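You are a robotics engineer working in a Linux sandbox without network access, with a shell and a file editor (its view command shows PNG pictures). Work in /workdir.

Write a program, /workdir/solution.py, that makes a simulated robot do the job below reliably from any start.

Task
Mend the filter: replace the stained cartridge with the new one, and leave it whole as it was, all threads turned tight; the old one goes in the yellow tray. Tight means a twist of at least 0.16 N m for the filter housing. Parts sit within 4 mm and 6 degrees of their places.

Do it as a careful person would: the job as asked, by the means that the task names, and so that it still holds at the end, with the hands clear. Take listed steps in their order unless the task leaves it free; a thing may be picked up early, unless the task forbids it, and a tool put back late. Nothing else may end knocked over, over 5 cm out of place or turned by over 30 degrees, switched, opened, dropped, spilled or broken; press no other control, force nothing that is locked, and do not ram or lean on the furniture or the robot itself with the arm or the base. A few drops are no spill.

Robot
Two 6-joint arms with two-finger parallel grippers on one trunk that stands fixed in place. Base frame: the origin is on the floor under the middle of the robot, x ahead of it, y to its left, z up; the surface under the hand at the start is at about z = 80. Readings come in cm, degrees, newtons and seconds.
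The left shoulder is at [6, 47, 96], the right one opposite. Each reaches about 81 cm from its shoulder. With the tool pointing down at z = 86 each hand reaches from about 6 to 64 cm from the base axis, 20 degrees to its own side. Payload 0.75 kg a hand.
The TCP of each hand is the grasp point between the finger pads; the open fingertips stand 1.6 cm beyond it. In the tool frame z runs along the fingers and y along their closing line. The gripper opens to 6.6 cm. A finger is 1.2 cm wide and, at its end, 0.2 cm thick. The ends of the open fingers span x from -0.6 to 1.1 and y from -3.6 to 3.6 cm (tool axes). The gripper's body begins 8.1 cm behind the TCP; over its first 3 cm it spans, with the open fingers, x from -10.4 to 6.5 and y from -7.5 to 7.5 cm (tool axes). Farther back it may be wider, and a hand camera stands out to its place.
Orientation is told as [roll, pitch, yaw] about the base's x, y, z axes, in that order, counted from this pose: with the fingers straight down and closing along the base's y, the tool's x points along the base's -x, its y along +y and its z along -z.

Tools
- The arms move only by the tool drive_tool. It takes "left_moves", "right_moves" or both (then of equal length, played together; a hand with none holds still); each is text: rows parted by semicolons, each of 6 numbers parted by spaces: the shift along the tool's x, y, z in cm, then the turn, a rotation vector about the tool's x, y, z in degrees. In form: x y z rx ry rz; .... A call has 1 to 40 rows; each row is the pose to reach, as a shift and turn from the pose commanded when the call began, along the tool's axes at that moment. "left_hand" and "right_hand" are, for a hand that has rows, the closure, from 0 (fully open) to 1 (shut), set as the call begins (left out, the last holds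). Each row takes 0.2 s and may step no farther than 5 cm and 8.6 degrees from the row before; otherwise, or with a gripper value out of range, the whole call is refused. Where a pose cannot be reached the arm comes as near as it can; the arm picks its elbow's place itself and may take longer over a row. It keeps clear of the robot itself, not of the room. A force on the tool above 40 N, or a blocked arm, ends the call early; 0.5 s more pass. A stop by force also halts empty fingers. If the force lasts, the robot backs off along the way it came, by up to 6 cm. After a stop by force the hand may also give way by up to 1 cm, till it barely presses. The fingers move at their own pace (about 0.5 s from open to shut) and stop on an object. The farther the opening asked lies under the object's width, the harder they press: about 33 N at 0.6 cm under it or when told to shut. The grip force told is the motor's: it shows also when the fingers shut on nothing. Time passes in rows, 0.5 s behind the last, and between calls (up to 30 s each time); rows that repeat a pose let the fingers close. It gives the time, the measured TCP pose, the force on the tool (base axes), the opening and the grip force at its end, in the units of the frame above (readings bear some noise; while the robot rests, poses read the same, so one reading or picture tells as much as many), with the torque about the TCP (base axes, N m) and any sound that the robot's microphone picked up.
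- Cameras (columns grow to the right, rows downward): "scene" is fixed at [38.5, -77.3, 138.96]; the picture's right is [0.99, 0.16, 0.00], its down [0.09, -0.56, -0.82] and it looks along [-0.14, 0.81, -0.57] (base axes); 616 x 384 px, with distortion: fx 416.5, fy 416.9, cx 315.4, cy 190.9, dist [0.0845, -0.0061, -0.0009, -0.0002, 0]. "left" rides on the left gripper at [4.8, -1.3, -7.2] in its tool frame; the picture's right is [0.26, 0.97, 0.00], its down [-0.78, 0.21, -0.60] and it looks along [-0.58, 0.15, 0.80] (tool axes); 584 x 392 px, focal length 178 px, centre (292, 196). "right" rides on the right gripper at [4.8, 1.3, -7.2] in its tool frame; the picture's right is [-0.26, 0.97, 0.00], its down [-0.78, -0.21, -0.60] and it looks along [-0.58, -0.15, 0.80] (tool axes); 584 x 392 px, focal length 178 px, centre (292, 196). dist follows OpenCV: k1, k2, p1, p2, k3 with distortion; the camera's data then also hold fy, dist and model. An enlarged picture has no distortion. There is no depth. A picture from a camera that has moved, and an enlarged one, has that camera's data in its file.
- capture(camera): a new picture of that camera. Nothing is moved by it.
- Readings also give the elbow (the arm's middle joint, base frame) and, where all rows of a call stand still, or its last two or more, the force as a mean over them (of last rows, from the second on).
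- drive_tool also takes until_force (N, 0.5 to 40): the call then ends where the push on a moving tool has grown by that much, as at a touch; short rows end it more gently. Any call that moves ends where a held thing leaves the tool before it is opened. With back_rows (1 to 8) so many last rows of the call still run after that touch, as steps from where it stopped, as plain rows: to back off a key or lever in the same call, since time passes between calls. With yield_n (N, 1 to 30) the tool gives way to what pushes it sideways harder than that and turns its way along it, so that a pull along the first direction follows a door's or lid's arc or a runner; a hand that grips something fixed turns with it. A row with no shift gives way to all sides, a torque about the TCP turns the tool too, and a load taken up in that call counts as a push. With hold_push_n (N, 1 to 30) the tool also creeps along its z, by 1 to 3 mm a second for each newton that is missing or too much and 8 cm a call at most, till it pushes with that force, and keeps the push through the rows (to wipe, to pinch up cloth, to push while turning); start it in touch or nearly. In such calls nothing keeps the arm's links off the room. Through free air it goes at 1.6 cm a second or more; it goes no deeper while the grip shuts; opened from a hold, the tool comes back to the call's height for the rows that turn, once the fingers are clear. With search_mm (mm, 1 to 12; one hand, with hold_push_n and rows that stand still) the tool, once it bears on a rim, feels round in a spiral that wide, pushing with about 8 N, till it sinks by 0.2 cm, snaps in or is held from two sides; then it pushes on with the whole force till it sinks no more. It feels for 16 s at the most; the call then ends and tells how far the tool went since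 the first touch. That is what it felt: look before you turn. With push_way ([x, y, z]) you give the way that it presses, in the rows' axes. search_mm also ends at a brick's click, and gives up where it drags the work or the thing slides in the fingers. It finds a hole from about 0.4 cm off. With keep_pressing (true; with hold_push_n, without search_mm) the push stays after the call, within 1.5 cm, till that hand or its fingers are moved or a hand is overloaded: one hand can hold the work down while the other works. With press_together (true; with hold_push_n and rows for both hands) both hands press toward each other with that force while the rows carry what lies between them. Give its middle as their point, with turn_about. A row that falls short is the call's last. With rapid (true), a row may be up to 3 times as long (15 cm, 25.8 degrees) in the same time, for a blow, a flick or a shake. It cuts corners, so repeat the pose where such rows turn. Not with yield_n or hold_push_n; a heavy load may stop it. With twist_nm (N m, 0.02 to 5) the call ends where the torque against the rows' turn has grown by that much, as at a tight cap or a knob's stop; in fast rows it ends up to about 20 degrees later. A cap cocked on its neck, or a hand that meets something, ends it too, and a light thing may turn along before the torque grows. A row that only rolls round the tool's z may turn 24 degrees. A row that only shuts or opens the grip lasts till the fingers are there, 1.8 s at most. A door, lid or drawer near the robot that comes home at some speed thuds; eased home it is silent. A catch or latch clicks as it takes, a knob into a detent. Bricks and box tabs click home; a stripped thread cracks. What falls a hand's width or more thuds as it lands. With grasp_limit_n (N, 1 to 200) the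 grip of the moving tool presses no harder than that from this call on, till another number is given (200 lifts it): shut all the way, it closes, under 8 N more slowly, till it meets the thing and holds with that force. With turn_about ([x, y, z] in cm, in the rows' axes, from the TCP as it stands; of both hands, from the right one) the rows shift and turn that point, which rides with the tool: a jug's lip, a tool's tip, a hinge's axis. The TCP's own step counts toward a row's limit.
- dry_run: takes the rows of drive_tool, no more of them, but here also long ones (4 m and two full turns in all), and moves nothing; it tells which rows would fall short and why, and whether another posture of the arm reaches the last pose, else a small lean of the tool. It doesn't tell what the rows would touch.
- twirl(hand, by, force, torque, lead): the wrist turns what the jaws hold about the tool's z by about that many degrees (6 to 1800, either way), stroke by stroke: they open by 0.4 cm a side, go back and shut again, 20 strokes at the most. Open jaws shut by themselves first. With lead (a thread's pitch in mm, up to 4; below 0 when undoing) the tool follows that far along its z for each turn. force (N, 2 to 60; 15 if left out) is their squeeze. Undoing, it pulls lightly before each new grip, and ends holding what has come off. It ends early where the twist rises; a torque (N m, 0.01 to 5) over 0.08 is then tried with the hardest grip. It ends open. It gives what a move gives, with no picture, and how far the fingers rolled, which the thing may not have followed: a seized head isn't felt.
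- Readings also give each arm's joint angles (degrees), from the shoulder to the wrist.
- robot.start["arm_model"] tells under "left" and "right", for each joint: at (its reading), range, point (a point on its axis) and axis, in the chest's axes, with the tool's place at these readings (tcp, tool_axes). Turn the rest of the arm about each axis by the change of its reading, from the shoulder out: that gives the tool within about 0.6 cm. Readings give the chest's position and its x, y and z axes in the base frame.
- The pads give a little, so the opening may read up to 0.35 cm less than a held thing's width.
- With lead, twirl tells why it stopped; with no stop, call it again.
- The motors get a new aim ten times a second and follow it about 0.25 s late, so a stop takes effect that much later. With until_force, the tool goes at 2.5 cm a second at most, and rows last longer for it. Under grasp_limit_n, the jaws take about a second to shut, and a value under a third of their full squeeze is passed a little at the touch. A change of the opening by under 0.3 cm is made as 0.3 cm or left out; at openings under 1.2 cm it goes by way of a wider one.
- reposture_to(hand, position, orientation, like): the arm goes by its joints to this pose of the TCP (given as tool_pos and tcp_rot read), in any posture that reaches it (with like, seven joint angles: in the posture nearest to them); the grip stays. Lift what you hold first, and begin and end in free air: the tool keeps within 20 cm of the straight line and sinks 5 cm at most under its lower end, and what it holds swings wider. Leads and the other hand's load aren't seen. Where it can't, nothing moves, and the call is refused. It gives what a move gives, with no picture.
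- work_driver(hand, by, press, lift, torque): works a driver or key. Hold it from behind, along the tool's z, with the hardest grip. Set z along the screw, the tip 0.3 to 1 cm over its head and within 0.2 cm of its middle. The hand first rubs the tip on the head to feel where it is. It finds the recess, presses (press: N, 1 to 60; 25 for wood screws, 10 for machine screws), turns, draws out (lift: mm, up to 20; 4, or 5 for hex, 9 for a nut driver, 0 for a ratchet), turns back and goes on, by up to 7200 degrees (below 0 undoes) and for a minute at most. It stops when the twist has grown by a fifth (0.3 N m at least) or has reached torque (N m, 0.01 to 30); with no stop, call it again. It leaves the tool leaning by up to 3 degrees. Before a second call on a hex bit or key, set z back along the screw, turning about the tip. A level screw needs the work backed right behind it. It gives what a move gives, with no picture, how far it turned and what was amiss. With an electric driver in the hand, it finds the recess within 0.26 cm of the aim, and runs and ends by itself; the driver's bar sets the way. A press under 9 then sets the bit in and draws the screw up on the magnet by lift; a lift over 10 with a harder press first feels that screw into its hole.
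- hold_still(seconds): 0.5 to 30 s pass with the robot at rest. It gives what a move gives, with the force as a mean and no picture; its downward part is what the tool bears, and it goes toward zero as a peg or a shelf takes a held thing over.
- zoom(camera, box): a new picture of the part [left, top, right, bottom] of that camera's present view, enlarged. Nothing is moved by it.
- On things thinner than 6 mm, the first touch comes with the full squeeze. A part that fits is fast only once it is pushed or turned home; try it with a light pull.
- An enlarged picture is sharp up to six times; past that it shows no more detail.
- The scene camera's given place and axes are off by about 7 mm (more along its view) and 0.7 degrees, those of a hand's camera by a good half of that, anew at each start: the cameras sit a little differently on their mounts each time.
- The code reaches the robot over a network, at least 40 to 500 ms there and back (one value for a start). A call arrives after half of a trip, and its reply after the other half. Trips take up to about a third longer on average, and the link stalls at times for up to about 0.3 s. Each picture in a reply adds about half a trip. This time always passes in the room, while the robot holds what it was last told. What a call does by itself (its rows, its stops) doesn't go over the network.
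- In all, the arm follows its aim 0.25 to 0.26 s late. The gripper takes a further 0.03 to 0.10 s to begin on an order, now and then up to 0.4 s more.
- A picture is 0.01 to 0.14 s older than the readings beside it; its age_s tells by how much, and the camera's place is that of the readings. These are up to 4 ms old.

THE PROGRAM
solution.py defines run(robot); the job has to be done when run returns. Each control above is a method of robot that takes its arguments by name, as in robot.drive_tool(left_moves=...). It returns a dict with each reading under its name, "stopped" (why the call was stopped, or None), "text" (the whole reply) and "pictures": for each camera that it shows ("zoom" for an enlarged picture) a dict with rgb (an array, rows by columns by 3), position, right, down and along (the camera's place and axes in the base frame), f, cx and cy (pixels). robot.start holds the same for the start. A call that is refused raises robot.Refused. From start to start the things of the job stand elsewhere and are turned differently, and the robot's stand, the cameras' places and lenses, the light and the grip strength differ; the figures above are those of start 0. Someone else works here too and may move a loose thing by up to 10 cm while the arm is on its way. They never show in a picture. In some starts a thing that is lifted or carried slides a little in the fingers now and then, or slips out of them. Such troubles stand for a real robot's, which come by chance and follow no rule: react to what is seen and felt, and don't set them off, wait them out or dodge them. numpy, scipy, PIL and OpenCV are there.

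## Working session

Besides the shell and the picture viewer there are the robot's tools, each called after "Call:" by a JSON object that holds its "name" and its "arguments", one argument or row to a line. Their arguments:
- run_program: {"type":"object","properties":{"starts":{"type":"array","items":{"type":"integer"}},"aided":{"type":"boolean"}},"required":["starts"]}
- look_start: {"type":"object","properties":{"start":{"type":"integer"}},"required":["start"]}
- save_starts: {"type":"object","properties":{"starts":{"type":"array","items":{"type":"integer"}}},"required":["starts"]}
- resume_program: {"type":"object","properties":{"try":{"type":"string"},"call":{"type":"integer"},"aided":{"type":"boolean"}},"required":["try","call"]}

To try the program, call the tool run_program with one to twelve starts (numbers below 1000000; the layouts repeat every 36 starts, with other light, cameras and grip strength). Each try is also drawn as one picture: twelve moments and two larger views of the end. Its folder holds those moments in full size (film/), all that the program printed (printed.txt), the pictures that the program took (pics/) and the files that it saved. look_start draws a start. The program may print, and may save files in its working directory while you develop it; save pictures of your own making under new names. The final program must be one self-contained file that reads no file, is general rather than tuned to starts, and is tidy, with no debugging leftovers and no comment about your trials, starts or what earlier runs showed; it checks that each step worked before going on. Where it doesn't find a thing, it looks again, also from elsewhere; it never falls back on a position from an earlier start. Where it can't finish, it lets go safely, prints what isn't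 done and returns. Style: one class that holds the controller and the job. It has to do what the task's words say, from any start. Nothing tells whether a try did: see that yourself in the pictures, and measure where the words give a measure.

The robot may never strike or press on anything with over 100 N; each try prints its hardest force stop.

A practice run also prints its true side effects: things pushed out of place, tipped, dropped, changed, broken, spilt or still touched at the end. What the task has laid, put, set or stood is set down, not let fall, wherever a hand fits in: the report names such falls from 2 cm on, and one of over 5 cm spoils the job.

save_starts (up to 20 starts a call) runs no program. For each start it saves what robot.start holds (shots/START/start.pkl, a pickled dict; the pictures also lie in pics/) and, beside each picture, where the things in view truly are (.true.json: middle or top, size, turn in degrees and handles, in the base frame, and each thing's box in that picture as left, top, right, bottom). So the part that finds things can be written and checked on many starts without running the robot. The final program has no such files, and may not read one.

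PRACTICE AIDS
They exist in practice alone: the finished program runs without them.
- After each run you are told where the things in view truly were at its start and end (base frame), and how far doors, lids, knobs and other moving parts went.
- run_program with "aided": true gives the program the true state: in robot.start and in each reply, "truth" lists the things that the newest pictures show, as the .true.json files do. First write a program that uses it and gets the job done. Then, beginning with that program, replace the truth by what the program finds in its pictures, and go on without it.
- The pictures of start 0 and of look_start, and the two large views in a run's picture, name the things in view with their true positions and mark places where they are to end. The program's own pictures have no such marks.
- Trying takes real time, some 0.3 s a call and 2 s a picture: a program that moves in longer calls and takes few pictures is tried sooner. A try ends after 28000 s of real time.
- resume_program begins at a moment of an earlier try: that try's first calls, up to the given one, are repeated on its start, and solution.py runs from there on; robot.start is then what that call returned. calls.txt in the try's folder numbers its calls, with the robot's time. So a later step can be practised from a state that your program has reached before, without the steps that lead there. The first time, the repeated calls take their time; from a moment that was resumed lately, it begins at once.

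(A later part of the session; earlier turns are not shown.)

```bash
cd /workdir && cat build.sh && wc -l src/*.py && cat src/d_job.py
```

```text
#!/bin/bash
cd /workdir
if [ "$1" = final ]; then cat src/[a-z]_*.py > solution.py; else cat src/[a-z]_*.py dev_tail.py $2 > solution.py; fi
python3 -c "import ast;ast.parse(open('/workdir/solution.py').read())" && wc -l solution.py
  253 src/a_geom.py
  176 src/b_shape.py
  133 src/c_arm.py
  577 src/d_job.py
 1139 total


# ---------------------------------------------------------------- the job

class FilterMender:
    """Works with one hand at a time while the other one watches.

    The arms' readings are off by degrees, so every picture is first placed on a chart of the counter's grain.
    That tells where the cameras, the hands and the parts truly are; all poses here are in the chart's frame."""

    def __init__(self, robot):
        self.robot = robot
        self.arms = [make_arm(robot.start, hand) for hand in ('left', 'right')]
        self.scene = make_view(robot.start['pictures']['scene'], False)
        self.housing, self.old, self.new, self.tray, self.boss, self.plate = make_parts()
        self.chart = self.bare = self.tight_height = None
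        self.note(robot.start)

    def run(self):
        steps = [('find the filter, the new cartridge and the tray', self.survey),
                 ('unscrew the housing', self.unscrew),
                 ('set the housing aside', lambda: self.transfer(self.housing, self.parking_place)),
                 ('put the stained cartridge in the tray', lambda: self.transfer(self.old, self.tray_place)),
                 ('fit the new cartridge', lambda: self.transfer(self.new, self.cartridge_seat)),
                 ('put the housing back', lambda: self.transfer(self.housing, self.housing_seat)),
                 ('screw the housing tight', self.screw_tight)]
        try:
            while steps:
                steps[0][1]()
                steps.pop(0)
            print('The filter is mended.')
        except (InterruptedError, RuntimeError, self.robot.Refused) as trouble:
            print(f'Stopped: {trouble}. Not done: ' + '; '.join(name for name, _ in steps) + '.')
        for arm in self.arms:
            try:
                self.let_go(arm)
                self.watch(arm, self.seat() if self.plate.pose else MIDDLE)
            except (InterruptedError, self.robot.Refused) as trouble:
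                print(f'The {arm.hand} hand could not withdraw: {trouble}.')

    # ------------------------------------------------------------ moving

    def note(self, reply):
        for arm in self.arms:
            pose = read_pose(reply, arm.hand)
            arm.angles = solve(arm, pose, np.array(reply[arm.hand + '_joint angles'], float)[JOINTS])
            arm.width = reply[arm.hand + '_gripper_width']
            arm.twist = reply[arm.hand + '_ft_torque'] @ pose[1][:, 2]

    def tool(self, arm):
        return true_tool(arm, arm.angles, arm.errors)

    def send(self, arm, aims, **options):
        """Aim the joints at these angles, one row each; rows that would be too long are split."""
        rows = []
        for before, after in zip([arm.aim] + aims, aims):
            shift, swing = between(chain(arm, before)[0], chain(arm, after)[0])
            count = int(max(np.linalg.norm(shift) / 4.5, np.linalg.norm(turn_vector(swing)) / 7.5)) + 1
            rows += list(np.linspace(before, after, count + 1)[1:])
        while rows:
            batch, rows, origin = rows[:22], rows[22:], chain(arm, arm.aim)[0]
            steps = [between(origin, chain(arm, aim)[0]) for aim in batch]
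            text = '; '.join(' '.join(f'{value:.4f}' for value in (*shift, *turn_vector(swing))) for shift, swing in steps)
            reply = self.robot.drive_tool(**{arm.hand + '_moves': text}, **options)
            self.note(reply)
            arm.aim = arm.angles if reply['stopped'] else batch[-1]
            if reply['stopped']:
                raise InterruptedError(reply['stopped'])
            if 'out of reach' in reply['text']:
                self.reset_aim(arm)
                raise InterruptedError(f'the {arm.hand} hand falls short')

    def reset_aim(self, arm):
        """Rows count from the commanded pose, which no reading tells; this makes it a known one."""
        pos, rot = chain(arm, arm.angles)[0]
        orientation = Rotation.from_matrix(rot @ TOOL_DOWN).as_euler('xyz', degrees=True)
        arm.aim = arm.angles
        self.note(self.robot.reposture_to(hand=arm.hand, position=pos.tolist(), orientation=orientation.tolist(),
                                          like=np.insert(arm.angles, 2, 0).tolist()))

    def drive(self, arm, poses, free=False, **options):
        """Lead the hand through true poses, each moving joint aimed ahead by its lag. In free air the lags are learnt."""
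        path = [arm.angles]
        for pose in poses:
            path.append(true_angles(arm, pose, path[-1]))
        reached, way, aims = arm.angles, np.zeros(6), []
        for angles in path[1:]:
            moved = np.abs(angles - reached) > JOINT_GRAIN
            way = np.where(moved, np.sign(angles - reached), way)
            reached = np.where(moved, angles, reached)
            aims.append(angles + np.choose(way.astype(int) + 1, [arm.lag[0], arm.lag.mean(0), arm.lag[1]]))
        self.send(arm, aims + [aims[-1], path[-1] + arm.lag.mean(0)], **options)
        if free:
            arm.lag += 0.35 * np.array([way < 0, way > 0]) * np.clip(path[-1] - arm.angles, -0.6, 0.6)

    def go(self, arm, pose, within=0.1, pace=1.0):
        """Glide to a pose through free air and close in on it; a held part is placed by its foot."""
        self.drive(arm, glide(self.tool(arm), pose, pace), free=True)
        point = arm.hold if arm.load else (np.zeros(3), UPRIGHT)
        for attempt in range(16):
            off = np.linalg.norm((join(pose, point)[0] - join(self.tool(arm), point)[0]) * [1, 1, 0.6])
            if off < within * (1 + attempt / 12):
                return
            self.drive(arm, [pose], free=True)
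        if off > 1.0:
            raise InterruptedError(f'the {arm.hand} hand does not get where it should')

    def travel(self, arm, pose, within=0.2):
        """Go to a pose, over the top of things if it is not straight above or below."""
        here = self.tool(arm)
        if np.linalg.norm((pose[0] - here[0])[:2]) > 2.0:
            for pos, rot in (here, pose):
                height = CARRY_HEIGHT - (rot @ arm.hold[0])[2] if arm.load else TRAVEL_HEIGHT
                if pos[2] < height - 0.7:
                    self.go(arm, (np.r_[pos[:2], height], rot), within=0.6)
        self.go(arm, pose, within)

    def sink(self, arm, pose, press):
        """Lower the hand in short steps toward a pose, till its aim lies by press under where something holds it up."""
        pos, rot = pose
        for height in np.arange(self.tool(arm)[0][2] - pos[2] - 0.35, -press - 0.5, -0.35):
            self.drive(arm, [(pos + (height + 0.15) * UP, rot), (pos + height * UP, rot)])
            if self.tool(arm)[0][2] - pos[2] - height > press:
                break
        self.relax(arm)

    def relax(self, arm):
        """Aim the joints at where they are, so that the hand presses on nothing."""
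        self.send(arm, [arm.angles + arm.lag.mean(0)] * 2)

    def jaws(self, arm, closure):
        self.send(arm, [arm.aim], **{arm.hand + '_hand': closure})

    def grip(self, arm, width):
        self.jaws(arm, 1.0)
        if abs(arm.width - width) > 0.5:
            raise InterruptedError(f'the {arm.hand} fingers did not close on their part')

    def let_go(self, arm):
        """Set down what the hand still holds where it came from, open the fingers and rise clear."""
        if arm.load and arm.width > 2:
            foot = arm.load.pose[0]
            self.travel(arm, self.holding(arm, np.r_[foot[:2], max(foot[2] + 1, self.held(arm)[0][2])]))
            self.sink(arm, self.holding(arm, foot), 0.4)
        arm.load = None
        if arm.width < OPEN - 0.3:
            self.jaws(arm, 0.0)
        pos, rot = self.tool(arm)
        if pos[2] < TRAVEL_HEIGHT - 1:
            heading, lean = heading_and_lean(rot)
            point = np.r_[(pos + PAD_DEPTH * rot[:, 2])[:2], TRAVEL_HEIGHT]
            poses = [gripping(point, heading, lean + more) for more in (0, 10, 20)]
            self.go(arm, min(poses, key=lambda pose: max(strain(arm, pose), 1)), within=0.6)

    def watch(self, arm, *sites):
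        """Stand back from the nearest of the sites, with the camera on it."""
        site = min(sites, key=lambda point: np.linalg.norm(point[:2] - arm.shoulder[:2]))
        way = site[:2] - arm.shoulder[:2]
        pose = gripping(np.r_[site[:2] - 20 * unit(way), TRAVEL_HEIGHT], bearing(arm, site), 35)
        if np.linalg.norm(pose[0] - self.tool(arm)[0]) > 3:
            self.let_go(arm)
            self.travel(arm, pose, within=1.0)

    def make_way(self, arm, *sites):
        """Have the other hand watch the sites where this one is to work."""
        other = self.arms[arm is self.arms[0]]
        if (self.tool(arm)[0][1] - self.seat()[1]) * np.sign(other.shoulder[1]) > 3:
            self.watch(arm, self.seat())
        self.watch(other, *sites)

    # ------------------------------------------------------------ seeing

    def picture(self, arm, picture):
        """A picture as a view. That of a hand's camera also tells where the arm has come to rest."""
        view = make_view(picture, arm is not None)
        if arm:
            arm.angles = solve(arm, join((view.pos, view.rot), between(arm.mount, (np.zeros(3), UPRIGHT))), arm.angles)
        return view

    def capture(self, arm):
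        """A hand's picture at the pose where the arm's model puts it."""
        view = self.picture(arm, self.robot.capture(camera=arm.hand)['pictures'][arm.hand])
        return posed(view, *true_camera(arm, arm.angles, arm.errors))

    def fix(self, arm):
        """Take a hand's picture and refine the arm's model by its true pose. Tells whether that was found."""
        guess = self.capture(arm)
        view = locate(guess, self.chart, lost=False) or locate(guess, self.chart, lost=True)
        if view is not None:
            arm.fixes = [fix for fix in arm.fixes if np.abs(fix[0] - arm.angles).max() > 2] + [(arm.angles, view)]
            self.calibrate(arm)
        arm.camera, arm.camera_at = view or guess, arm.angles
        return view is not None

    def calibrate(self, arm):
        arm.errors = least_squares(lambda errors: fix_misfit(arm, errors), arm.errors, max_nfev=8).x

    def zoom(self, arm, site, radius):
        """An enlarged picture of a site from a hand's camera or the scene's, or None if that does not face it."""
        camera = arm.camera if arm else self.scene
        centre = project(camera, site)
        if not in_picture(camera, centre):
            return None
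        half = radius * camera.f[0] / ((site - camera.pos) @ camera.rot[:, 2])
        box = np.r_[np.maximum(centre - half, 0), np.minimum(centre + half, camera.rgb.shape[1::-1])]
        reply = self.robot.zoom(camera=arm.hand if arm else 'scene', box=[int(edge) for edge in box])
        view = self.picture(arm, reply['pictures']['zoom'])
        pose = camera.pos, camera.rot
        if arm:
            pose = join(pose, between(*(true_camera(arm, angles, arm.errors) for angles in (arm.camera_at, arm.angles))))
        return posed(view, *pose)

    def look(self, site=None, radius=10.0):
        """A view from each camera: of a site, or of the whole workplace."""
        views = [self.zoom(None, *((MIDDLE, 36.0) if site is None else (site, radius)))]
        for arm in self.arms:
            wide = site is None or np.linalg.norm(site - true_camera(arm, arm.angles, arm.errors)[0]) < 2 * radius
            if wide or np.abs(arm.angles - arm.camera_at).max() > 2:
                self.fix(arm)
            views.append(arm.camera if wide else self.zoom(arm, site, radius))
        return [self.mask_fingers(view) for view in views if view is not None]

    def look_at(self, part):
        pos, rot = part.pose
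        return self.look(pos + rot[:, 2] * part.top / 2, max(part.top / 2, part.radius) + 3)

    def mask_fingers(self, view):
        fingers = [pos + finger(arm.width, side) @ rot.T
                   for arm in self.arms for pos, rot in [self.tool(arm)] for side in (-1, 1)]
        view.hidden = [corners for corners in fingers if ((corners - view.pos) @ view.rot[:, 2]).min() > 0.5]
        return view

    def measure(self, part, guesses, views, freedom, reach=0.8, frame=None):
        """The pose near one of the guesses that the views bear out best, or None if they bear out none."""
        fits = [fit_part(part, guess, views, freedom, reach, frame) for guess in guesses]
        fits = [(sum(shares), pose) for pose, shares in fits if sum(sorted(shares)[-2:]) > 0.8]
        return max(fits, key=lambda fit: fit[0])[1] if fits else None

    def search(self, part, views):
        """A part's pose anywhere in the views, or None."""
        levels = [COUNTER] if part is self.tray else [PLATE_TOP] if part is self.boss else [COUNTER, PLATE_TOP + part.rest]
        guesses = likely_places(part, views, [(level, UPRIGHT) for level in levels])
        if part is self.tray:
            guesses = [(pos, turn([0, 0, yaw])) for pos, _ in guesses[:3] for yaw in (0, 45, 90, 135)]
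        return self.measure(part, guesses, views, part.freedom, 1.5)

    def find(self, part, views=None):
        """Bring a part's pose up to date: look where it was, then everywhere, then from elsewhere. Gives how far it was off."""
        before, pose = part.pose, None
        if before is not None:
            pose = self.measure(part, [before], views or self.look_at(part), part.freedom)
        elif views:
            pose = self.search(part, views)
        for aside in (None, 0, 18, -18):
            if pose is not None:
                break
            if aside is not None:
                for arm in self.arms:
                    if not arm.load:
                        self.let_go(arm)
                self.look_from_elsewhere(aside)
            pose = self.search(part, self.look())
        if pose is None:
            raise RuntimeError(f'the {part.name} is nowhere to be seen')
        part.pose = pose
        return np.inf if before is None else np.linalg.norm(pose[0] - before[0])

    def look_from_elsewhere(self, aside):
        site = (self.seat() if self.plate.pose else MIDDLE) + [0, aside, 0]
        busy = [self.tool(arm)[0] for arm in self.arms if arm.load]
        for arm in sorted(self.arms, key=lambda arm: -aside * arm.shoulder[1]):
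            if not arm.load:
                self.watch(arm, site, *busy)

    def survey(self):
        """Chart the counter from several poses of both hands, learn the arms' errors and find the parts."""
        rounds = [((33, 27, 107), 35, 0), ((30, 22, 107), -105, 0), ((37, 24, 105), -50, 30), ((30, 22, 106), -35, 10)]
        shots = []
        for arm in self.arms:
< truncated lines 290-305 >
...er')
        for _ in range(2):
            views = adjust(views, [overview] + [shot[2] for shot in placed], [(0.7, 0.5)] + [(0.8, 4.0)] * len(placed))
        self.adopt(views, placed)
        self.find(self.housing, views)
        for arm in self.arms:
            self.watch(arm, self.housing.pose[0])
            if self.fix(arm):
                views.append(self.mask_fingers(arm.camera))
                placed.append((arm, arm.angles, arm.camera))
        scale = self.true_scale()
        views = [rescaled(view, scale) for view in views]
        self.adopt(views, placed)
        self.bare = bare_counter(views)
        self.find(self.new, views)
        self.find(self.tray, views)
        foot = np.r_[self.housing.pose[0][:2], PLATE_TOP]
        yaw = min(range(0, 360, 5), key=lambda yaw: room_at(
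            self.bare, foot + 0.9 * self.plate.pieces[0] @ turn([0, 0, yaw]).T).mean())
        self.plate.pose = fit_part(self.plate, (foot, turn([0, 0, yaw])), views, self.plate.freedom, 1.5)[0]

    def true_scale(self):
        """By how much the chart has to be stretched for the housing to stand at its known height."""
        self.find(self.housing)
        views, scale = self.look_at(self.housing), 1.0
        height = np.mean([arm.camera.pos[2] for arm in self.arms]) - COUNTER + 5
        for _ in range(5):
            self.housing.pose = fit_part(self.housing, self.housing.pose, [rescaled(view, scale) for view in views],
                                         self.housing.freedom, 0.5)[0]
            scale = np.clip(scale + (PLATE_TOP - self.housing.pose[0][2]) / height, 0.95, 1.05)
        return scale

    def adopt(self, views, shots):
        """Take these views, the scene camera's first, as the truth that later pictures are placed by."""
        self.chart = draw_chart(views)
        self.scene = posed(self.scene, views[0].pos, views[0].rot)
        for arm in self.arms:
            arm.fixes = [(shot[1], view) for shot, view in zip(shots, views[1:]) if shot[0] is arm]
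            arm.camera_at, arm.camera = arm.fixes[-1]
            self.calibrate(arm)
            self.calibrate(arm)

    def seat(self):
        return self.plate.pose[0]

    def move_seat(self, part):
        """The base is loose, so its place follows from whatever was last seen on it."""
        self.plate.pose = np.r_[part.pose[0][:2], PLATE_TOP], self.plate.pose[1]

    # ------------------------------------------------------------ planning

    def posts(self, without):
        """What stands in a hand's way, as upright posts."""
        spout = [[*point[:2], 1.0, point[2]] for point in self.seat() + SPOUT @ self.plate.pose[1].T]
        parts = [part for part in (self.housing, self.old, self.new) if part is not without and part.pose]
        return np.array(spout + [[*part.pose[0][:2], part.radius, part.pose[0][2] + part.top] for part in parts
                                 if np.linalg.norm(part.pose[0][:2] - self.seat()[:2]) > 1])

    def approach(self, arm, part, foot, lean):
        """The cost and the heading of the best way to hold a part at a place and at carrying height above it."""
        posts, ways = self.posts(part), []
        for aside in (0, 15, -15, 30, -30, 50, -50, 70, -70):
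            heading = bearing(arm, foot) + aside
            low, high = (gripping(np.r_[foot[:2], height + part.grip], heading, lean, part.depth)
                         for height in (foot[2], CARRY_HEIGHT))
            effort = max(strain(arm, low), strain(arm, high))
            room = clearance(low[0] + HAND_POINTS @ low[1].T, posts)
            cost = 15 * effort ** 2 + 1000 * max(0, effort - 1) + 10 * max(0, 3 - room) ** 2 + abs(aside) / 10
            ways.append((cost, heading))
        return min(ways)

    def choose(self, part, goal):
        """The arm and the lean of its fingers that suit both ends of a part's way."""
        ways = [(lean + sum(self.approach(arm, part, foot, lean)[0] for foot in (part.pose[0], goal(arm, None))), k, lean)
                for k, arm in enumerate(self.arms) for lean in range(0, 61, 5)]
        cost, k, lean = min(ways)
        if cost > 400:
            raise RuntimeError(f'the {part.name} cannot be reached')
        return self.arms[k], lean

    def parking_place(self, arm, views):
        """A bare spot of the counter near the filter, on the arm's side and out of everything's way."""
        cells = CHART_POINTS[::4, ::4].reshape(-1, 3)

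        def distance(point):
            return np.linalg.norm(cells[:, :2] - point[:2], axis=1)

        if views:
            self.find(self.new)
            self.find(self.tray)
        sight = unit(arm.shoulder - self.seat())
        width = self.bare.mean(1)
        front_edge = CHART_ORIGIN[0] + CELL * np.argmax(width > 0.3 * width.max())
        cost = (0.15 * distance(self.seat()) + 0.15 * distance(arm.shoulder) + 0.1 * cells[:, 0]
                + 1.5 * np.maximum(0, 6.5 - room_at(self.bare, cells)) ** 2 + np.maximum(0, front_edge + 7 - cells[:, 0]) ** 2
                + sum(np.maximum(0, keep - distance(point)) ** 2 for point, keep in (
                    (self.seat(), 14), (self.new.pose[0], 13), (self.tray.pose[0], 13), (self.seat() + 13 * sight, 7),
                    (self.seat() + self.plate.pose[1] @ SPOUT[-1], 10))))
        return cells[np.argmin(cost)]

    def tray_place(self, arm, views):
        if views:
            self.find(self.tray, views)
        return np.r_[self.tray.pose[0][:2], TRAY_FLOOR]

    def cartridge_seat(self, arm, views):
        if views:
            self.boss.pose = self.seat(), UPRIGHT
            self.find(self.boss, views)
            self.move_seat(self.boss)
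        return self.seat() + self.new.rest * UP

    def housing_seat(self, arm, views):
        if views:
            self.find(self.new, views)
            self.move_seat(self.new)
        return self.seat() + THREAD_LENGTH * UP

    # ------------------------------------------------------------ carrying parts

    def held(self, arm):
        return join(self.tool(arm), arm.hold)

    def holding(self, arm, foot, heading=None):
        """The tool's pose that stands the held part upright on a point."""
        rot = self.tool(arm)[1]
        if heading is not None:
            rot = leaning(heading, arm.lean)
        rot = turn(np.degrees(np.cross(rot @ arm.hold[1][:, 2], UP))) @ rot
        return foot - rot @ arm.hold[0], rot

    def check_hold(self, arm, views):
        """See how the part sits in the fingers; it may have slid."""
        pos, rot = self.held(arm)
        guesses = [(pos - slide * rot[:, 2], rot) for slide in (0, 0.8, 1.6)]
        frame = pos + arm.load.grip * rot[:, 2], turn([0, 0, heading_and_lean(self.tool(arm)[1])[0]])
        pose = self.measure(arm.load, guesses, views, [0.4, 0.2, 0.6, 1.5, 3, 0.01], frame=frame)
        if pose is None:
            raise InterruptedError(f'the {arm.load.name} is not seen in the fingers')
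        arm.hold = between(self.tool(arm), pose)

    def hover(self, arm, part, heading, lean):
        """Stand above a part and look at it again. Tells whether it is still about where it was."""
        self.travel(arm, gripping(part.pose[0] + (part.top + 3.2) * UP, heading, lean))
        return self.find(part) < 1.0

    def pick(self, arm, part, lean):
        heading = self.approach(arm, part, part.pose[0], lean)[1]
        if not self.hover(arm, part, heading, lean):
            return False
        foot = part.pose[0]
        pos, rot = gripping(foot + part.grip * UP, heading, lean, part.depth)
        tips = (pos + 1.6 * rot[:, 2])[2] - foot[2]
        self.go(arm, (pos + (part.shoulder + 1 - tips) * UP, rot), pace=0.6)
        self.go(arm, (pos, rot), within=0.15, pace=0.3)
        self.grip(arm, part.width)
        self.relax(arm)
        pos, rot = self.tool(arm)
        arm.load, arm.hold, arm.lean = part, between((pos, rot), part.pose), lean
        self.drive(arm, glide((pos, rot), (pos + UP, rot), 0.4))
        if part is self.housing and self.tool(arm)[0][2] < pos[2] + 0.3:
            raise InterruptedError('the housing is still on its thread')
        for rise in np.arange(3.0, CARRY_HEIGHT - foot[2] + 2, 2.0) if foot[2] > PLATE_TOP - 1 else []:
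            self.drive(arm, glide(self.tool(arm), (pos + min(rise, CARRY_HEIGHT - foot[2]) * UP, rot), 0.4), free=True)
        return True

    def put(self, arm, part, goal):
        """Carry the held part to its goal, looking at both again above it, and set it down."""
        for _ in range(4):
            foot = goal(arm, None)
            heading = self.approach(arm, part, foot, arm.lean)[1]
            self.travel(arm, self.holding(arm, np.r_[foot[:2], CARRY_HEIGHT], heading))
            views = self.look(np.r_[foot[:2], (foot[2] + CARRY_HEIGHT + part.top) / 2], 15.0)
            self.check_hold(arm, views)
            if np.linalg.norm(goal(arm, views) - foot) < 1.5:
                break
        foot = goal(arm, None)
        gap = SPIGOT_TOP + 0.6 - foot[2] if part is self.new else 1.2
        over_cartridge = part is self.housing and foot[2] > PLATE_TOP
        for height in np.linspace(foot[2] + gap, CARRY_HEIGHT - 0.7, 5 if over_cartridge else 1)[::-1]:
            self.go(arm, self.holding(arm, np.r_[foot[:2], height], heading), within=0.15, pace=0.6)
        self.check_hold(arm, self.look(foot + (gap + part.top / 2) * UP, part.top / 2 + 3))
        self.go(arm, self.holding(arm, foot + gap * UP, heading), within=0.08 if foot[2] > PLATE_TOP else 0.3)
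        self.sink(arm, self.holding(arm, foot, heading), 0.8 if part is self.new else 0.4)
        part.pose, arm.load = self.held(arm), None
        part.pose = part.pose[0], UPRIGHT
        self.jaws(arm, 0.0)
        pos, rot = self.tool(arm)
        self.go(arm, (pos + (part.shoulder + 1 + foot[2] - (pos + 1.6 * rot[:, 2])[2]) * UP, rot), within=0.5, pace=0.3)
        self.go(arm, gripping(foot + (part.top + 3.2) * UP, heading, arm.lean), within=0.5)
        self.find(part)
        off = part.pose[0] - foot
        return np.linalg.norm(off[:2]) < 2.0 and abs(off[2]) < (0.35 if foot[2] > PLATE_TOP else 1.0)

    def transfer(self, part, goal):
        """Take a part to its goal; goal(arm, views) gives the place of its foot, anew if it is given views."""
        for _ in range(6):
            arm, lean = self.choose(part, goal)
            self.make_way(arm, part.pose[0], goal(arm, None))
            try:
                if self.pick(arm, part, lean) and self.put(arm, part, goal):
                    return
            except InterruptedError:
                self.let_go(arm)
                self.find(part)
        raise RuntimeError(f'the {part.name} does not get to its place')

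    # ------------------------------------------------------------ the thread

    def take_knob(self):
        """Bring the open fingers round the housing's knob. Gives the arm, its lean and how far it turns to each side."""
        for _ in range(4):
            foot = self.housing.pose[0]
            arm = min(self.arms, key=lambda arm: np.linalg.norm(foot - arm.shoulder))
            knob, heading = foot + KNOB * UP, bearing(arm, foot)
            stances = [(lean, sweep) for lean in range(0, 46, 3) for sweep in (80, 60, 45, 30)
                       if strain(arm, gripping(knob + THREAD_LENGTH * UP, heading + sweep, lean)) < 1]
            if not stances:
                raise RuntimeError('the housing cannot be reached')
            lean, sweep = min(stances, key=lambda stance: stance[0] + 600 / stance[1])
            steep = next(lean + more for more in range(0, 90, 5)
                         if strain(arm, gripping(knob + 5 * UP, heading, lean + more)) < 0.9)
            self.make_way(arm, foot)
            if self.hover(arm, self.housing, heading, steep):
                self.move_seat(self.housing)
                knob = self.housing.pose[0] + KNOB * UP
                self.go(arm, gripping(knob + 0.3 * UP, heading, steep), within=0.2, pace=0.5)
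                return arm, lean, sweep
        raise RuntimeError('the housing does not stay in its place')

    def swing(self, arm, lean, start, end, pace, lift=(0, 0), **options):
        """Turn the hand about the housing's axis, between two headings counted from the arm's bearing."""
        knob = self.housing.pose[0] + KNOB * UP
        self.drive(arm, [gripping(knob + np.interp(share, (0, 1), lift) * UP, bearing(arm, knob) + start + share * (end - start), lean)
                         for share in eased(abs(end - start) / pace)], **options)

    def regrip(self, arm, lean, start):
        """With open fingers, go back to where a stroke starts, see where the housing is now and grip its knob."""
        heading = bearing(arm, self.seat())
        self.swing(arm, lean, heading_and_lean(self.tool(arm)[1], heading)[0] - heading, start, 7, (0.2, 0.2), free=True)
        self.find(self.housing)
        self.move_seat(self.housing)
        self.go(arm, gripping(self.housing.pose[0] + KNOB * UP, heading + start, lean))
        self.grip(arm, KNOB_WIDTH)

    def unscrew(self):
        """Turn the housing up in strokes, past the end of its thread, and see that it has risen."""
        arm, lean, sweep = self.take_knob()
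        self.tight_height = self.housing.pose[0][2]
        for stroke in range(1, int(900 / sweep)):
            self.regrip(arm, lean, -sweep)
            self.swing(arm, lean, -sweep, sweep, 5)
            self.jaws(arm, 0.0)
            if 2 * sweep * stroke > 360 * THREAD_LENGTH / THREAD_PITCH + 70:
                self.swing(arm, lean, sweep, 0, 7, (0.3, 0.3), free=True)
                self.find(self.housing)
                if self.housing.pose[0][2] > self.tight_height + 0.7 * THREAD_LENGTH:
                    self.old.pose = self.seat() + self.old.rest * UP, UPRIGHT
                    return
        raise RuntimeError('the housing does not come loose')

    def screw_tight(self):
        """Turn the housing down in strokes; near its seat go in small steps and read the twist after each."""
        arm, lean, sweep = self.take_knob()
        for _ in range(int(900 / sweep)):
            self.regrip(arm, lean, sweep)
            at, twist = sweep, 0.0
            step = 360 * (self.housing.pose[0][2] - self.tight_height) / THREAD_PITCH - 130
            while at > -sweep and twist < TIGHT:
                end = max(-sweep, at - max(step, np.interp(twist, (0.08, 0.3), (8, 2))))
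                self.swing(arm, lean, at, end, 5, [-0.1 - (sweep - angle) * THREAD_PITCH / 360 for angle in (at, end)])
                at, step, twist = end, 0, -arm.twist / np.cos(np.radians(lean))
            self.relax(arm)
            self.jaws(arm, 0.0)
            if twist >= TIGHT:
                self.find(self.housing)
                if self.housing.pose[0][2] < self.tight_height + 0.15:
                    return
        raise RuntimeError('the housing does not get tight')


def run(robot):
    FilterMender(robot).run()
```

```bash
cd /workdir && cat src/a_geom.py src/c_arm.py
```

```text
"""Replace the cartridge of a counter-top water filter with two light, compliant arms."""
from types import SimpleNamespace

import cv2
import numpy as np
from scipy.optimize import least_squares
from scipy.spatial.transform import Rotation

# Lengths are in cm and angles in degrees. A pose is a pair (position, rotation matrix).
COUNTER = 80.0
UP = np.array([0.0, 0.0, 1.0])
MIDDLE = np.array([40.0, 0.0, COUNTER])
TOOL_DOWN = np.diag([-1.0, 1.0, -1.0])
UPRIGHT = np.eye(3)
OPEN = 6.6
PAD_DEPTH = 0.7

# The filter: heights above the counter, its thread, and the spout in the plate's frame.
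PLATE_TOP = COUNTER + 3.0
SPIGOT_TOP = COUNTER + 5.8
TRAY_FLOOR = COUNTER + 0.4
KNOB = 13.1
KNOB_WIDTH = 4.1
THREAD_PITCH = 0.3
THREAD_LENGTH = 0.6
TIGHT = 0.42
SPOUT = np.array([[3.0, -7.5, 11.1], [3.5, -10.0, 11.1], [4.0, -12.5, 11.1]])
CARRY_HEIGHT = COUNTER + 15.3
TRAVEL_HEIGHT = COUNTER + 21.0

# The joints that move, and a first guess of how far each trails its aim: LAG_MIDDLE give or take LAG_PLAY.
JOINTS = [0, 1, 3, 4, 5, 6]
LAG_MIDDLE = np.array([0.0, -0.7, -0.55, 0.0, 0.0, 0.0])
LAG_PLAY = np.array([0.22, 0.7, 0.5, 0.18, 0.12, 0.3])
JOINT_GRAIN = np.array([0.06, 0.08, 0.1, 0.2, 0.2, 0.3])

# The chart is a top view of the counter's grain; its rows run along x, its columns along y.
CELL = 0.125
CHART_ORIGIN = np.array([18.0, -55.0])
CHART_SHAPE = (496, 920)


# ---------------------------------------------------------------- geometry

def turn(vector):
    return Rotation.from_rotvec(np.radians(vector)).as_matrix()


def turn_vector(rotation):
    return np.degrees(Rotation.from_matrix(rotation).as_rotvec())


def unit(vector):
    return vector / np.linalg.norm(vector, axis=-1, keepdims=True)


def join(outer, inner):
    return outer[0] + outer[1] @ inner[0], outer[1] @ inner[1]


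def between(outer, pose):
    """The pose as told in the frame of another."""
    return outer[1].T @ (pose[0] - outer[0]), outer[1].T @ pose[1]


def leaning(heading, lean):
    """Tool axes with the fingers leaning out of the vertical toward a heading, closing line level."""
    return turn([0, 0, heading]) @ turn([0, -lean, 0]) @ TOOL_DOWN


def make_view(picture, on_hand):
    axes = np.array([picture['right'], picture['down'], picture['along']], float).T
    dist = picture.get('dist')
    return SimpleNamespace(
        rgb=np.asarray(picture['rgb']), pos=np.array(picture['position'], float),
        rot=Rotation.from_matrix(axes).as_matrix(),
        f=np.array([picture['f'], picture.get('fy') or picture['f']]),
        centre=np.array([picture['cx'], picture['cy']]) - 0.5,
        dist=None if dist is None else np.array(dist, float), on_hand=on_hand, hidden=(), tints={})


def posed(view, pos, rot):
    return SimpleNamespace(**{**vars(view), 'pos': pos, 'rot': rot})


def nudged(view, step):
    return posed(view, view.pos + step[:3], turn(step[3:6]) @ view.rot)


def rescaled(view, scale):
    return posed(view, MIDDLE + (view.pos - MIDDLE) * scale, view.rot)


def project(view, points):
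    """Pixels of points; what lies behind the camera lands far outside the picture."""
    local = (points - view.pos) @ view.rot
    flat = np.clip(local[..., :2] / np.maximum(local[..., 2:], 1e-3), -9, 9)
    if view.dist is not None:
        k1, k2, p1, p2, k3 = view.dist
        x, y = flat[..., 0], flat[..., 1]
        r2 = np.minimum(x * x + y * y, 2.0)
        gain = 1 + r2 * (k1 + r2 * (k2 + r2 * k3))
        flat = np.stack([x * gain + 2 * p1 * x * y + p2 * (r2 + 2 * x * x),
                         y * gain + 2 * p2 * x * y + p1 * (r2 + 2 * y * y)], -1)
    return flat * view.f + view.centre


def rays(view, pixels):
    flat = (np.asarray(pixels, float) - view.centre) / view.f
    if view.dist is not None:
        flat = cv2.undistortPoints(flat.reshape(-1, 1, 2), np.eye(3), view.dist).reshape(flat.shape)
    return unit(np.concatenate([flat, np.ones_like(flat[..., :1])], -1) @ view.rot.T)


def on_level(view, pixels, height=COUNTER):
    way = rays(view, pixels)
    return view.pos + way * (height - view.pos[2]) / np.minimum(way[..., 2:], -1e-3)


def in_picture(view, pixels, margin=1):
    rows, cols = view.rgb.shape[:2]
    return ((pixels >= margin) & (pixels <= [cols - 1 - margin, rows - 1 - margin])).all(-1)


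def sample(image, pixels):
    grid = np.asarray(pixels, np.float32)
    values = cv2.remap(image, grid.reshape(len(grid), -1, 2), None, cv2.INTER_LINEAR,
                       borderMode=cv2.BORDER_REPLICATE)
    return values.reshape(grid.shape[:-1] + image.shape[2:])


def blur(image, sigma):
    return cv2.GaussianBlur(image, (0, 0), sigma)


# ---------------------------------------------------------------- where a camera truly is

def cell_points(cells, height=COUNTER):
    flat = CHART_ORIGIN + CELL * np.asarray(cells, float)
    return np.concatenate([flat, np.full_like(flat[..., :1], height)], -1)


CHART_POINTS = cell_points(np.moveaxis(np.indices(CHART_SHAPE), 0, -1))


def grain(view):
    """The counter's grain as this view shows it from above, and how sharp it is in each cell."""
    pixels = project(view, CHART_POINTS).astype(np.float32)
    a, b = np.gradient(pixels, axis=(0, 1))
    area = np.abs(a[..., 0] * b[..., 1] - a[..., 1] * b[..., 0])
    sharp = area / (np.sqrt((a * a + b * b).sum(-1)) + 1e-6) * in_picture(view, pixels)
    light = np.log(cv2.cvtColor(view.rgb, cv2.COLOR_RGB2GRAY).astype(np.float32) + 12)
    top = sample(blur(light, 0.5), pixels)
    band = blur(top, 0.8) - blur(top, 3.5)
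    return band / np.sqrt(blur(band * band, 6) + 0.03 ** 2), np.where(sharp > 0.16, sharp, 0)


def match_grain(view, chart, reach, most=220):
    """Pixels of the view and the points of the chart whose grain they show."""
    top, sharp = grain(view)
    half, reach = 14, int(reach / CELL)
    side = 2 * half + 1
    usable = cv2.erode(sharp, np.ones((side - 6, side - 6), np.uint8), borderValue=0)
    usable *= cv2.blur((np.abs(top) > 0.45).astype(np.float32), (side, side)) > 0.3
    usable[:half], usable[-half:], usable[:, :half], usable[:, -half:] = 0, 0, 0, 0
    cells = np.argwhere(usable[::12, ::12] > 0) * 12
    luck = np.random.default_rng(0).random(len(cells))
    cells = cells[np.argsort(luck / np.minimum(usable[tuple(cells.T)], 1) ** 1.5)[:most]]
    padded = np.pad(chart, half + reach)
    seen, found = [], []
    for i, j in cells:
        score = cv2.matchTemplate(padded[i:i + side + 2 * reach, j:j + side + 2 * reach],
                                  top[i - half:i + half + 1, j - half:j + half + 1], cv2.TM_CCOEFF_NORMED)
        _, best, _, (v, u) = cv2.minMaxLoc(score)
        if best > 0.42 and 0 < u < 2 * reach and 0 < v < 2 * reach:
            peak = [0.5 * (lo - hi) / (lo + hi - 2 * best - 1e-9)
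                    for lo, hi in (score[[u - 1, u + 1], v], score[u, [v - 1, v + 1]])]
            seen.append((i, j))
            found.append(np.array([i + u - reach, j + v - reach]) + peak)
    if not seen:
        return np.zeros((0, 2)), np.zeros((0, 3))
    return project(view, cell_points(seen)), cell_points(found)


def agreeing_turn(view, pixels, points):
    """The turn of the camera that most matches agree on, and which ones these are."""
    seen, wanted = rays(view, pixels), unit(points - view.pos)
    best, agree = np.eye(3), np.zeros(len(seen), bool)
    for pair in np.random.default_rng(0).integers(len(seen), size=(150, 2)):
        left, _, right = np.linalg.svd(wanted[pair].T @ seen[pair])
        rotation = left @ np.diag([1, 1, np.linalg.det(left @ right)]) @ right
        near = np.linalg.norm(seen @ rotation.T - wanted, axis=1) < 0.02
        if np.trace(rotation) > 2.94 and near.sum() > agree.sum():
            best, agree = rotation, near
    return best, agree


def locate(view, chart, lost):
    """The view at the pose where it fits the chart, or None if it shows too little of the counter."""
    for span in ((5.0, 1.2, 0.5) if lost else (1.0, 0.5)):
        pixels, points = match_grain(view, chart, span)
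        if len(pixels) < 8:
            return None
        guess, rough = view, span > 2
        if rough:
            rotation, agree = agreeing_turn(view, pixels, points)
            if agree.sum() < 6:
                return None
            guess, pixels, points = posed(view, view.pos, rotation @ view.rot), pixels[agree], points[agree]
        trust = np.repeat([1.0, 0.05] if rough else [0.2, 0.05] if lost else [2.0, 1.0], 3)

        def misfit(step):
            return np.r_[(project(nudged(guess, step), points) - pixels).ravel(), step * trust]

        fit = least_squares(misfit, np.zeros(6), loss='cauchy', f_scale=1.0 if rough else 0.4)
        view = nudged(guess, fit.x)
    view.spread = 0.3 * np.sqrt(np.diag(np.linalg.inv(fit.jac.T @ fit.jac)))
    good = np.linalg.norm(fit.fun[:-6].reshape(-1, 2), axis=1) < 0.8
    return view if good.sum() >= max(15, len(good) / 3) else None


def draw_chart(views):
    total, weight = np.zeros((2,) + CHART_SHAPE, np.float32)
    for view in views:
        top, sharp = grain(view)
        busy = np.clip(cv2.blur((np.abs(top) > 0.45).astype(np.float32), (11, 11)) * 2, 0, 1)
        share = np.minimum(sharp, 1) ** 2 * busy ** 3
        total += share * top
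        weight += share
    return total / (weight + 0.01)


def adjust(views, given, spreads):
    """Move all views together till they agree on a flat counter, staying near their given poses."""
    links = []
    for b, fixed in enumerate(views):
        chart = draw_chart([fixed])
        for a in range(b):
            pixels, points = match_grain(views[a], chart, 1.0, 120)
            if len(pixels) >= 12:
                links.append((a, b, pixels, project(fixed, points)))

    def misfit(steps):
        moved = [nudged(view, step) for view, step in zip(views, steps.reshape(-1, 6))]
        errors = [(on_level(moved[a], here) - on_level(moved[b], there))[:, :2].ravel() / 0.05
                  for a, b, here, there in links]
        errors = [np.sign(e) * np.sqrt(np.log1p(e * e)) for e in errors]
        priors = [np.r_[(view.pos - start.pos) / spread[0], turn_vector(view.rot @ start.rot.T) / spread[1]]
                  for view, start, spread in zip(moved, given, spreads)]
        return np.concatenate(errors + priors)

    steps = least_squares(misfit, np.zeros(6 * len(views)), max_nfev=40).x.reshape(-1, 6)
    return [nudged(view, step) for view, step in zip(views, steps)]


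# ---------------------------------------------------------------- the arms

def make_arm(start, hand):
    """An arm's chain of joints, and what is learnt about it on the way."""
    model = start['arm_model'][hand]
    chest = np.array(start['chest position'], float)
    places = np.array(model['point'])[JOINTS] + chest
    tcp = np.array(model['tcp']) + chest
    camera = make_view(start['pictures'][hand], True)
    return SimpleNamespace(
        hand=hand, at=np.array(model['at'])[JOINTS], axes=unit(np.array(model['axis'])[JOINTS]), places=places,
        home=(tcp, Rotation.from_matrix(np.array(model['tool_axes']).T).as_matrix()), shoulder=places[1],
        lengths=np.linalg.norm(np.diff([places[1], places[2], places[4], tcp], axis=0), axis=1),
        mount=between(read_pose(start, hand), (camera.pos, camera.rot)), camera=None,
        errors=np.zeros(19), fixes=[], lag=np.array([LAG_MIDDLE - LAG_PLAY, LAG_MIDDLE + LAG_PLAY]),
        camera_at=None, angles=None, aim=None, width=OPEN, twist=0.0, load=None, hold=None, lean=0.0)


def read_pose(reply, hand):
    rotation = Rotation.from_euler('xyz', reply[hand + '_tcp_rot'], degrees=True).as_matrix()
    return np.array(reply[hand + '_tool_pos'], float), rotation @ TOOL_DOWN


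def chain(arm, angles):
    """The tool's pose as the motors tell it, and how it changes with each joint."""
    rot, shift, axes, places = np.eye(3), np.zeros(3), [], []
    for axis, place, step in zip(arm.axes, arm.places, turn(arm.axes * (angles - arm.at)[:, None])):
        axes.append(rot @ axis)
        places.append(rot @ place + shift)
        shift, rot = shift + rot @ (place - step @ place), rot @ step
    pose = join((shift, rot), arm.home)
    return pose, np.c_[np.radians(np.cross(axes, pose[0] - places)), axes].T


def solve(arm, pose, angles):
    """The joint angles near these at which the motors would tell this pose."""
    weight = np.repeat([1.0, 0.3], 3)
    for _ in range(20):
        (pos, rot), jacobian = chain(arm, angles)
        error, jacobian = weight * np.r_[pose[0] - pos, turn_vector(pose[1] @ rot.T)], weight[:, None] * jacobian
        if np.abs(error).max() < 1e-3:
            break
        step = np.linalg.solve(jacobian.T @ jacobian + 1e-5 * np.eye(6), jacobian.T @ error)
        angles = angles + step * min(1.0, 20 / np.abs(step).max())
    return angles


def true_tool(arm, angles, errors):
    """errors holds the joints' offsets, the camera's on its mount, and the chart's shift, turn and stretch."""
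    pos, rot = chain(arm, angles + errors[:6])[0]
    return join((MIDDLE + errors[12:15], turn(errors[15:18])), ((pos - MIDDLE) * (1 + errors[18] / 100), rot))


def true_camera(arm, angles, errors):
    return join(join(true_tool(arm, angles, errors), arm.mount), (errors[6:9], turn(errors[9:12])))


def off_chart(arm, pose):
    """A pose of the chart in the arm's own frame."""
    pos, rot = between((MIDDLE + arm.errors[12:15], turn(arm.errors[15:18])), pose)
    return MIDDLE + pos / (1 + arm.errors[18] / 100), rot


def true_angles(arm, pose, near):
    return solve(arm, off_chart(arm, pose), near + arm.errors[:6]) - arm.errors[:6]


def fix_misfit(arm, errors):
    """How badly these errors explain where the arm's camera was found; the newest fixes count most."""
    gaps = []
    for age, (angles, view) in enumerate(reversed(arm.fixes)):
        pos, rot = true_camera(arm, angles, errors)
        gap = np.r_[view.pos - pos, turn_vector(view.rot @ rot.T)]
        gaps.append(gap / np.hypot(view.spread, np.repeat([0.03, 0.06], 3) * (1 + min(age, 6) / 6)))
    gaps = np.ravel(gaps)
    return np.r_[2 * np.sign(gaps) * np.sqrt(np.log1p(gaps * gaps / 4)) if np.any(arm.errors) else gaps,
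                 errors / np.repeat([2.5, 0.35, 0.5, 0.8, 0.6, 0.6], [6, 3, 3, 3, 3, 1])]


def strain(arm, pose):
    """0 for a pose that the arm reaches with ease, 1 and more where it is stretched or its wrist is straight."""
    upper, fore, hand = arm.lengths
    pos, rot = off_chart(arm, pose)
    span = pos - hand * rot[:, 2] - arm.shoulder
    reach = np.linalg.norm(span)
    slope = np.arcsin(span[2] / reach) - np.arccos(min(1.0, (reach ** 2 + fore ** 2 - upper ** 2) / (2 * reach * fore)))
    below_forearm = np.r_[np.sin(slope) * unit(span[:2]), -np.cos(slope)]
    return max(0.0, (reach - upper - fore + 2.8) / 2, (0.55 - rot[:, 2] @ below_forearm) / 0.25, (22 - reach) / 4)


def finger(width, side, along=(0.0, 1.0)):
    """Corners of a finger in the tool's frame, at shares of the way from its tip to its root."""
    return np.array([[x, side * (width / 2 + y), 1.6 - 6.6 * t] for t in along
                     for x in (-0.6 - 1.4 * t, 1.1 + 1.2 * t) for y in (0.0, 0.3 + 3.7 * t)])


HAND_POINTS = np.concatenate([finger(OPEN, side, np.linspace(0, 1, 6)) for side in (-1, 1)] + [
    [[x, y, z] for x in np.linspace(-10.4, 6.5, 8) for y in np.linspace(-7.5, 7.5, 7) for z in (-8.1, -11.1)]])


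def clearance(points, posts):
    """The least room between points and upright posts, each given as x, y, radius and top."""
    aside = np.linalg.norm(points[:, None, :2] - posts[:, :2], axis=-1) - posts[:, 2]
    return np.maximum(aside, points[:, 2:] - posts[:, 3]).min()


def gripping(point, heading, lean, depth=PAD_DEPTH):
    """The tool's pose with a point between the fingers, by depth beyond the TCP."""
    rot = leaning(heading, lean)
    return point - depth * rot[:, 2], rot


def heading_and_lean(rot, near=0.0):
    heading = np.degrees(np.arctan2(-rot[0, 1], rot[1, 1]))
    return near + (heading - near + 180) % 360 - 180, np.degrees(np.arctan2(-rot[2, 0], -rot[2, 2]))


def bearing(arm, point):
    return np.degrees(np.arctan2(point[1] - arm.shoulder[1], point[0] - arm.shoulder[0]))


def eased(length):
    """Shares of a way, row by row, that starts and ends gently; length is in rows at full speed."""
    count = int(np.ceil(length * np.pi / 2)) + 1
    return 0.5 - 0.5 * np.cos(np.pi * np.arange(1, count + 1) / count)


def glide(start, end, pace=1.0):
    shift, swing = end[0] - start[0], turn_vector(end[1] @ start[1].T)
    length = max(np.linalg.norm(shift) / 3.0, np.linalg.norm(swing) / 6.0) / pace
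    return [(start[0] + share * shift, turn(share * swing) @ start[1]) for share in eased(length)]
```

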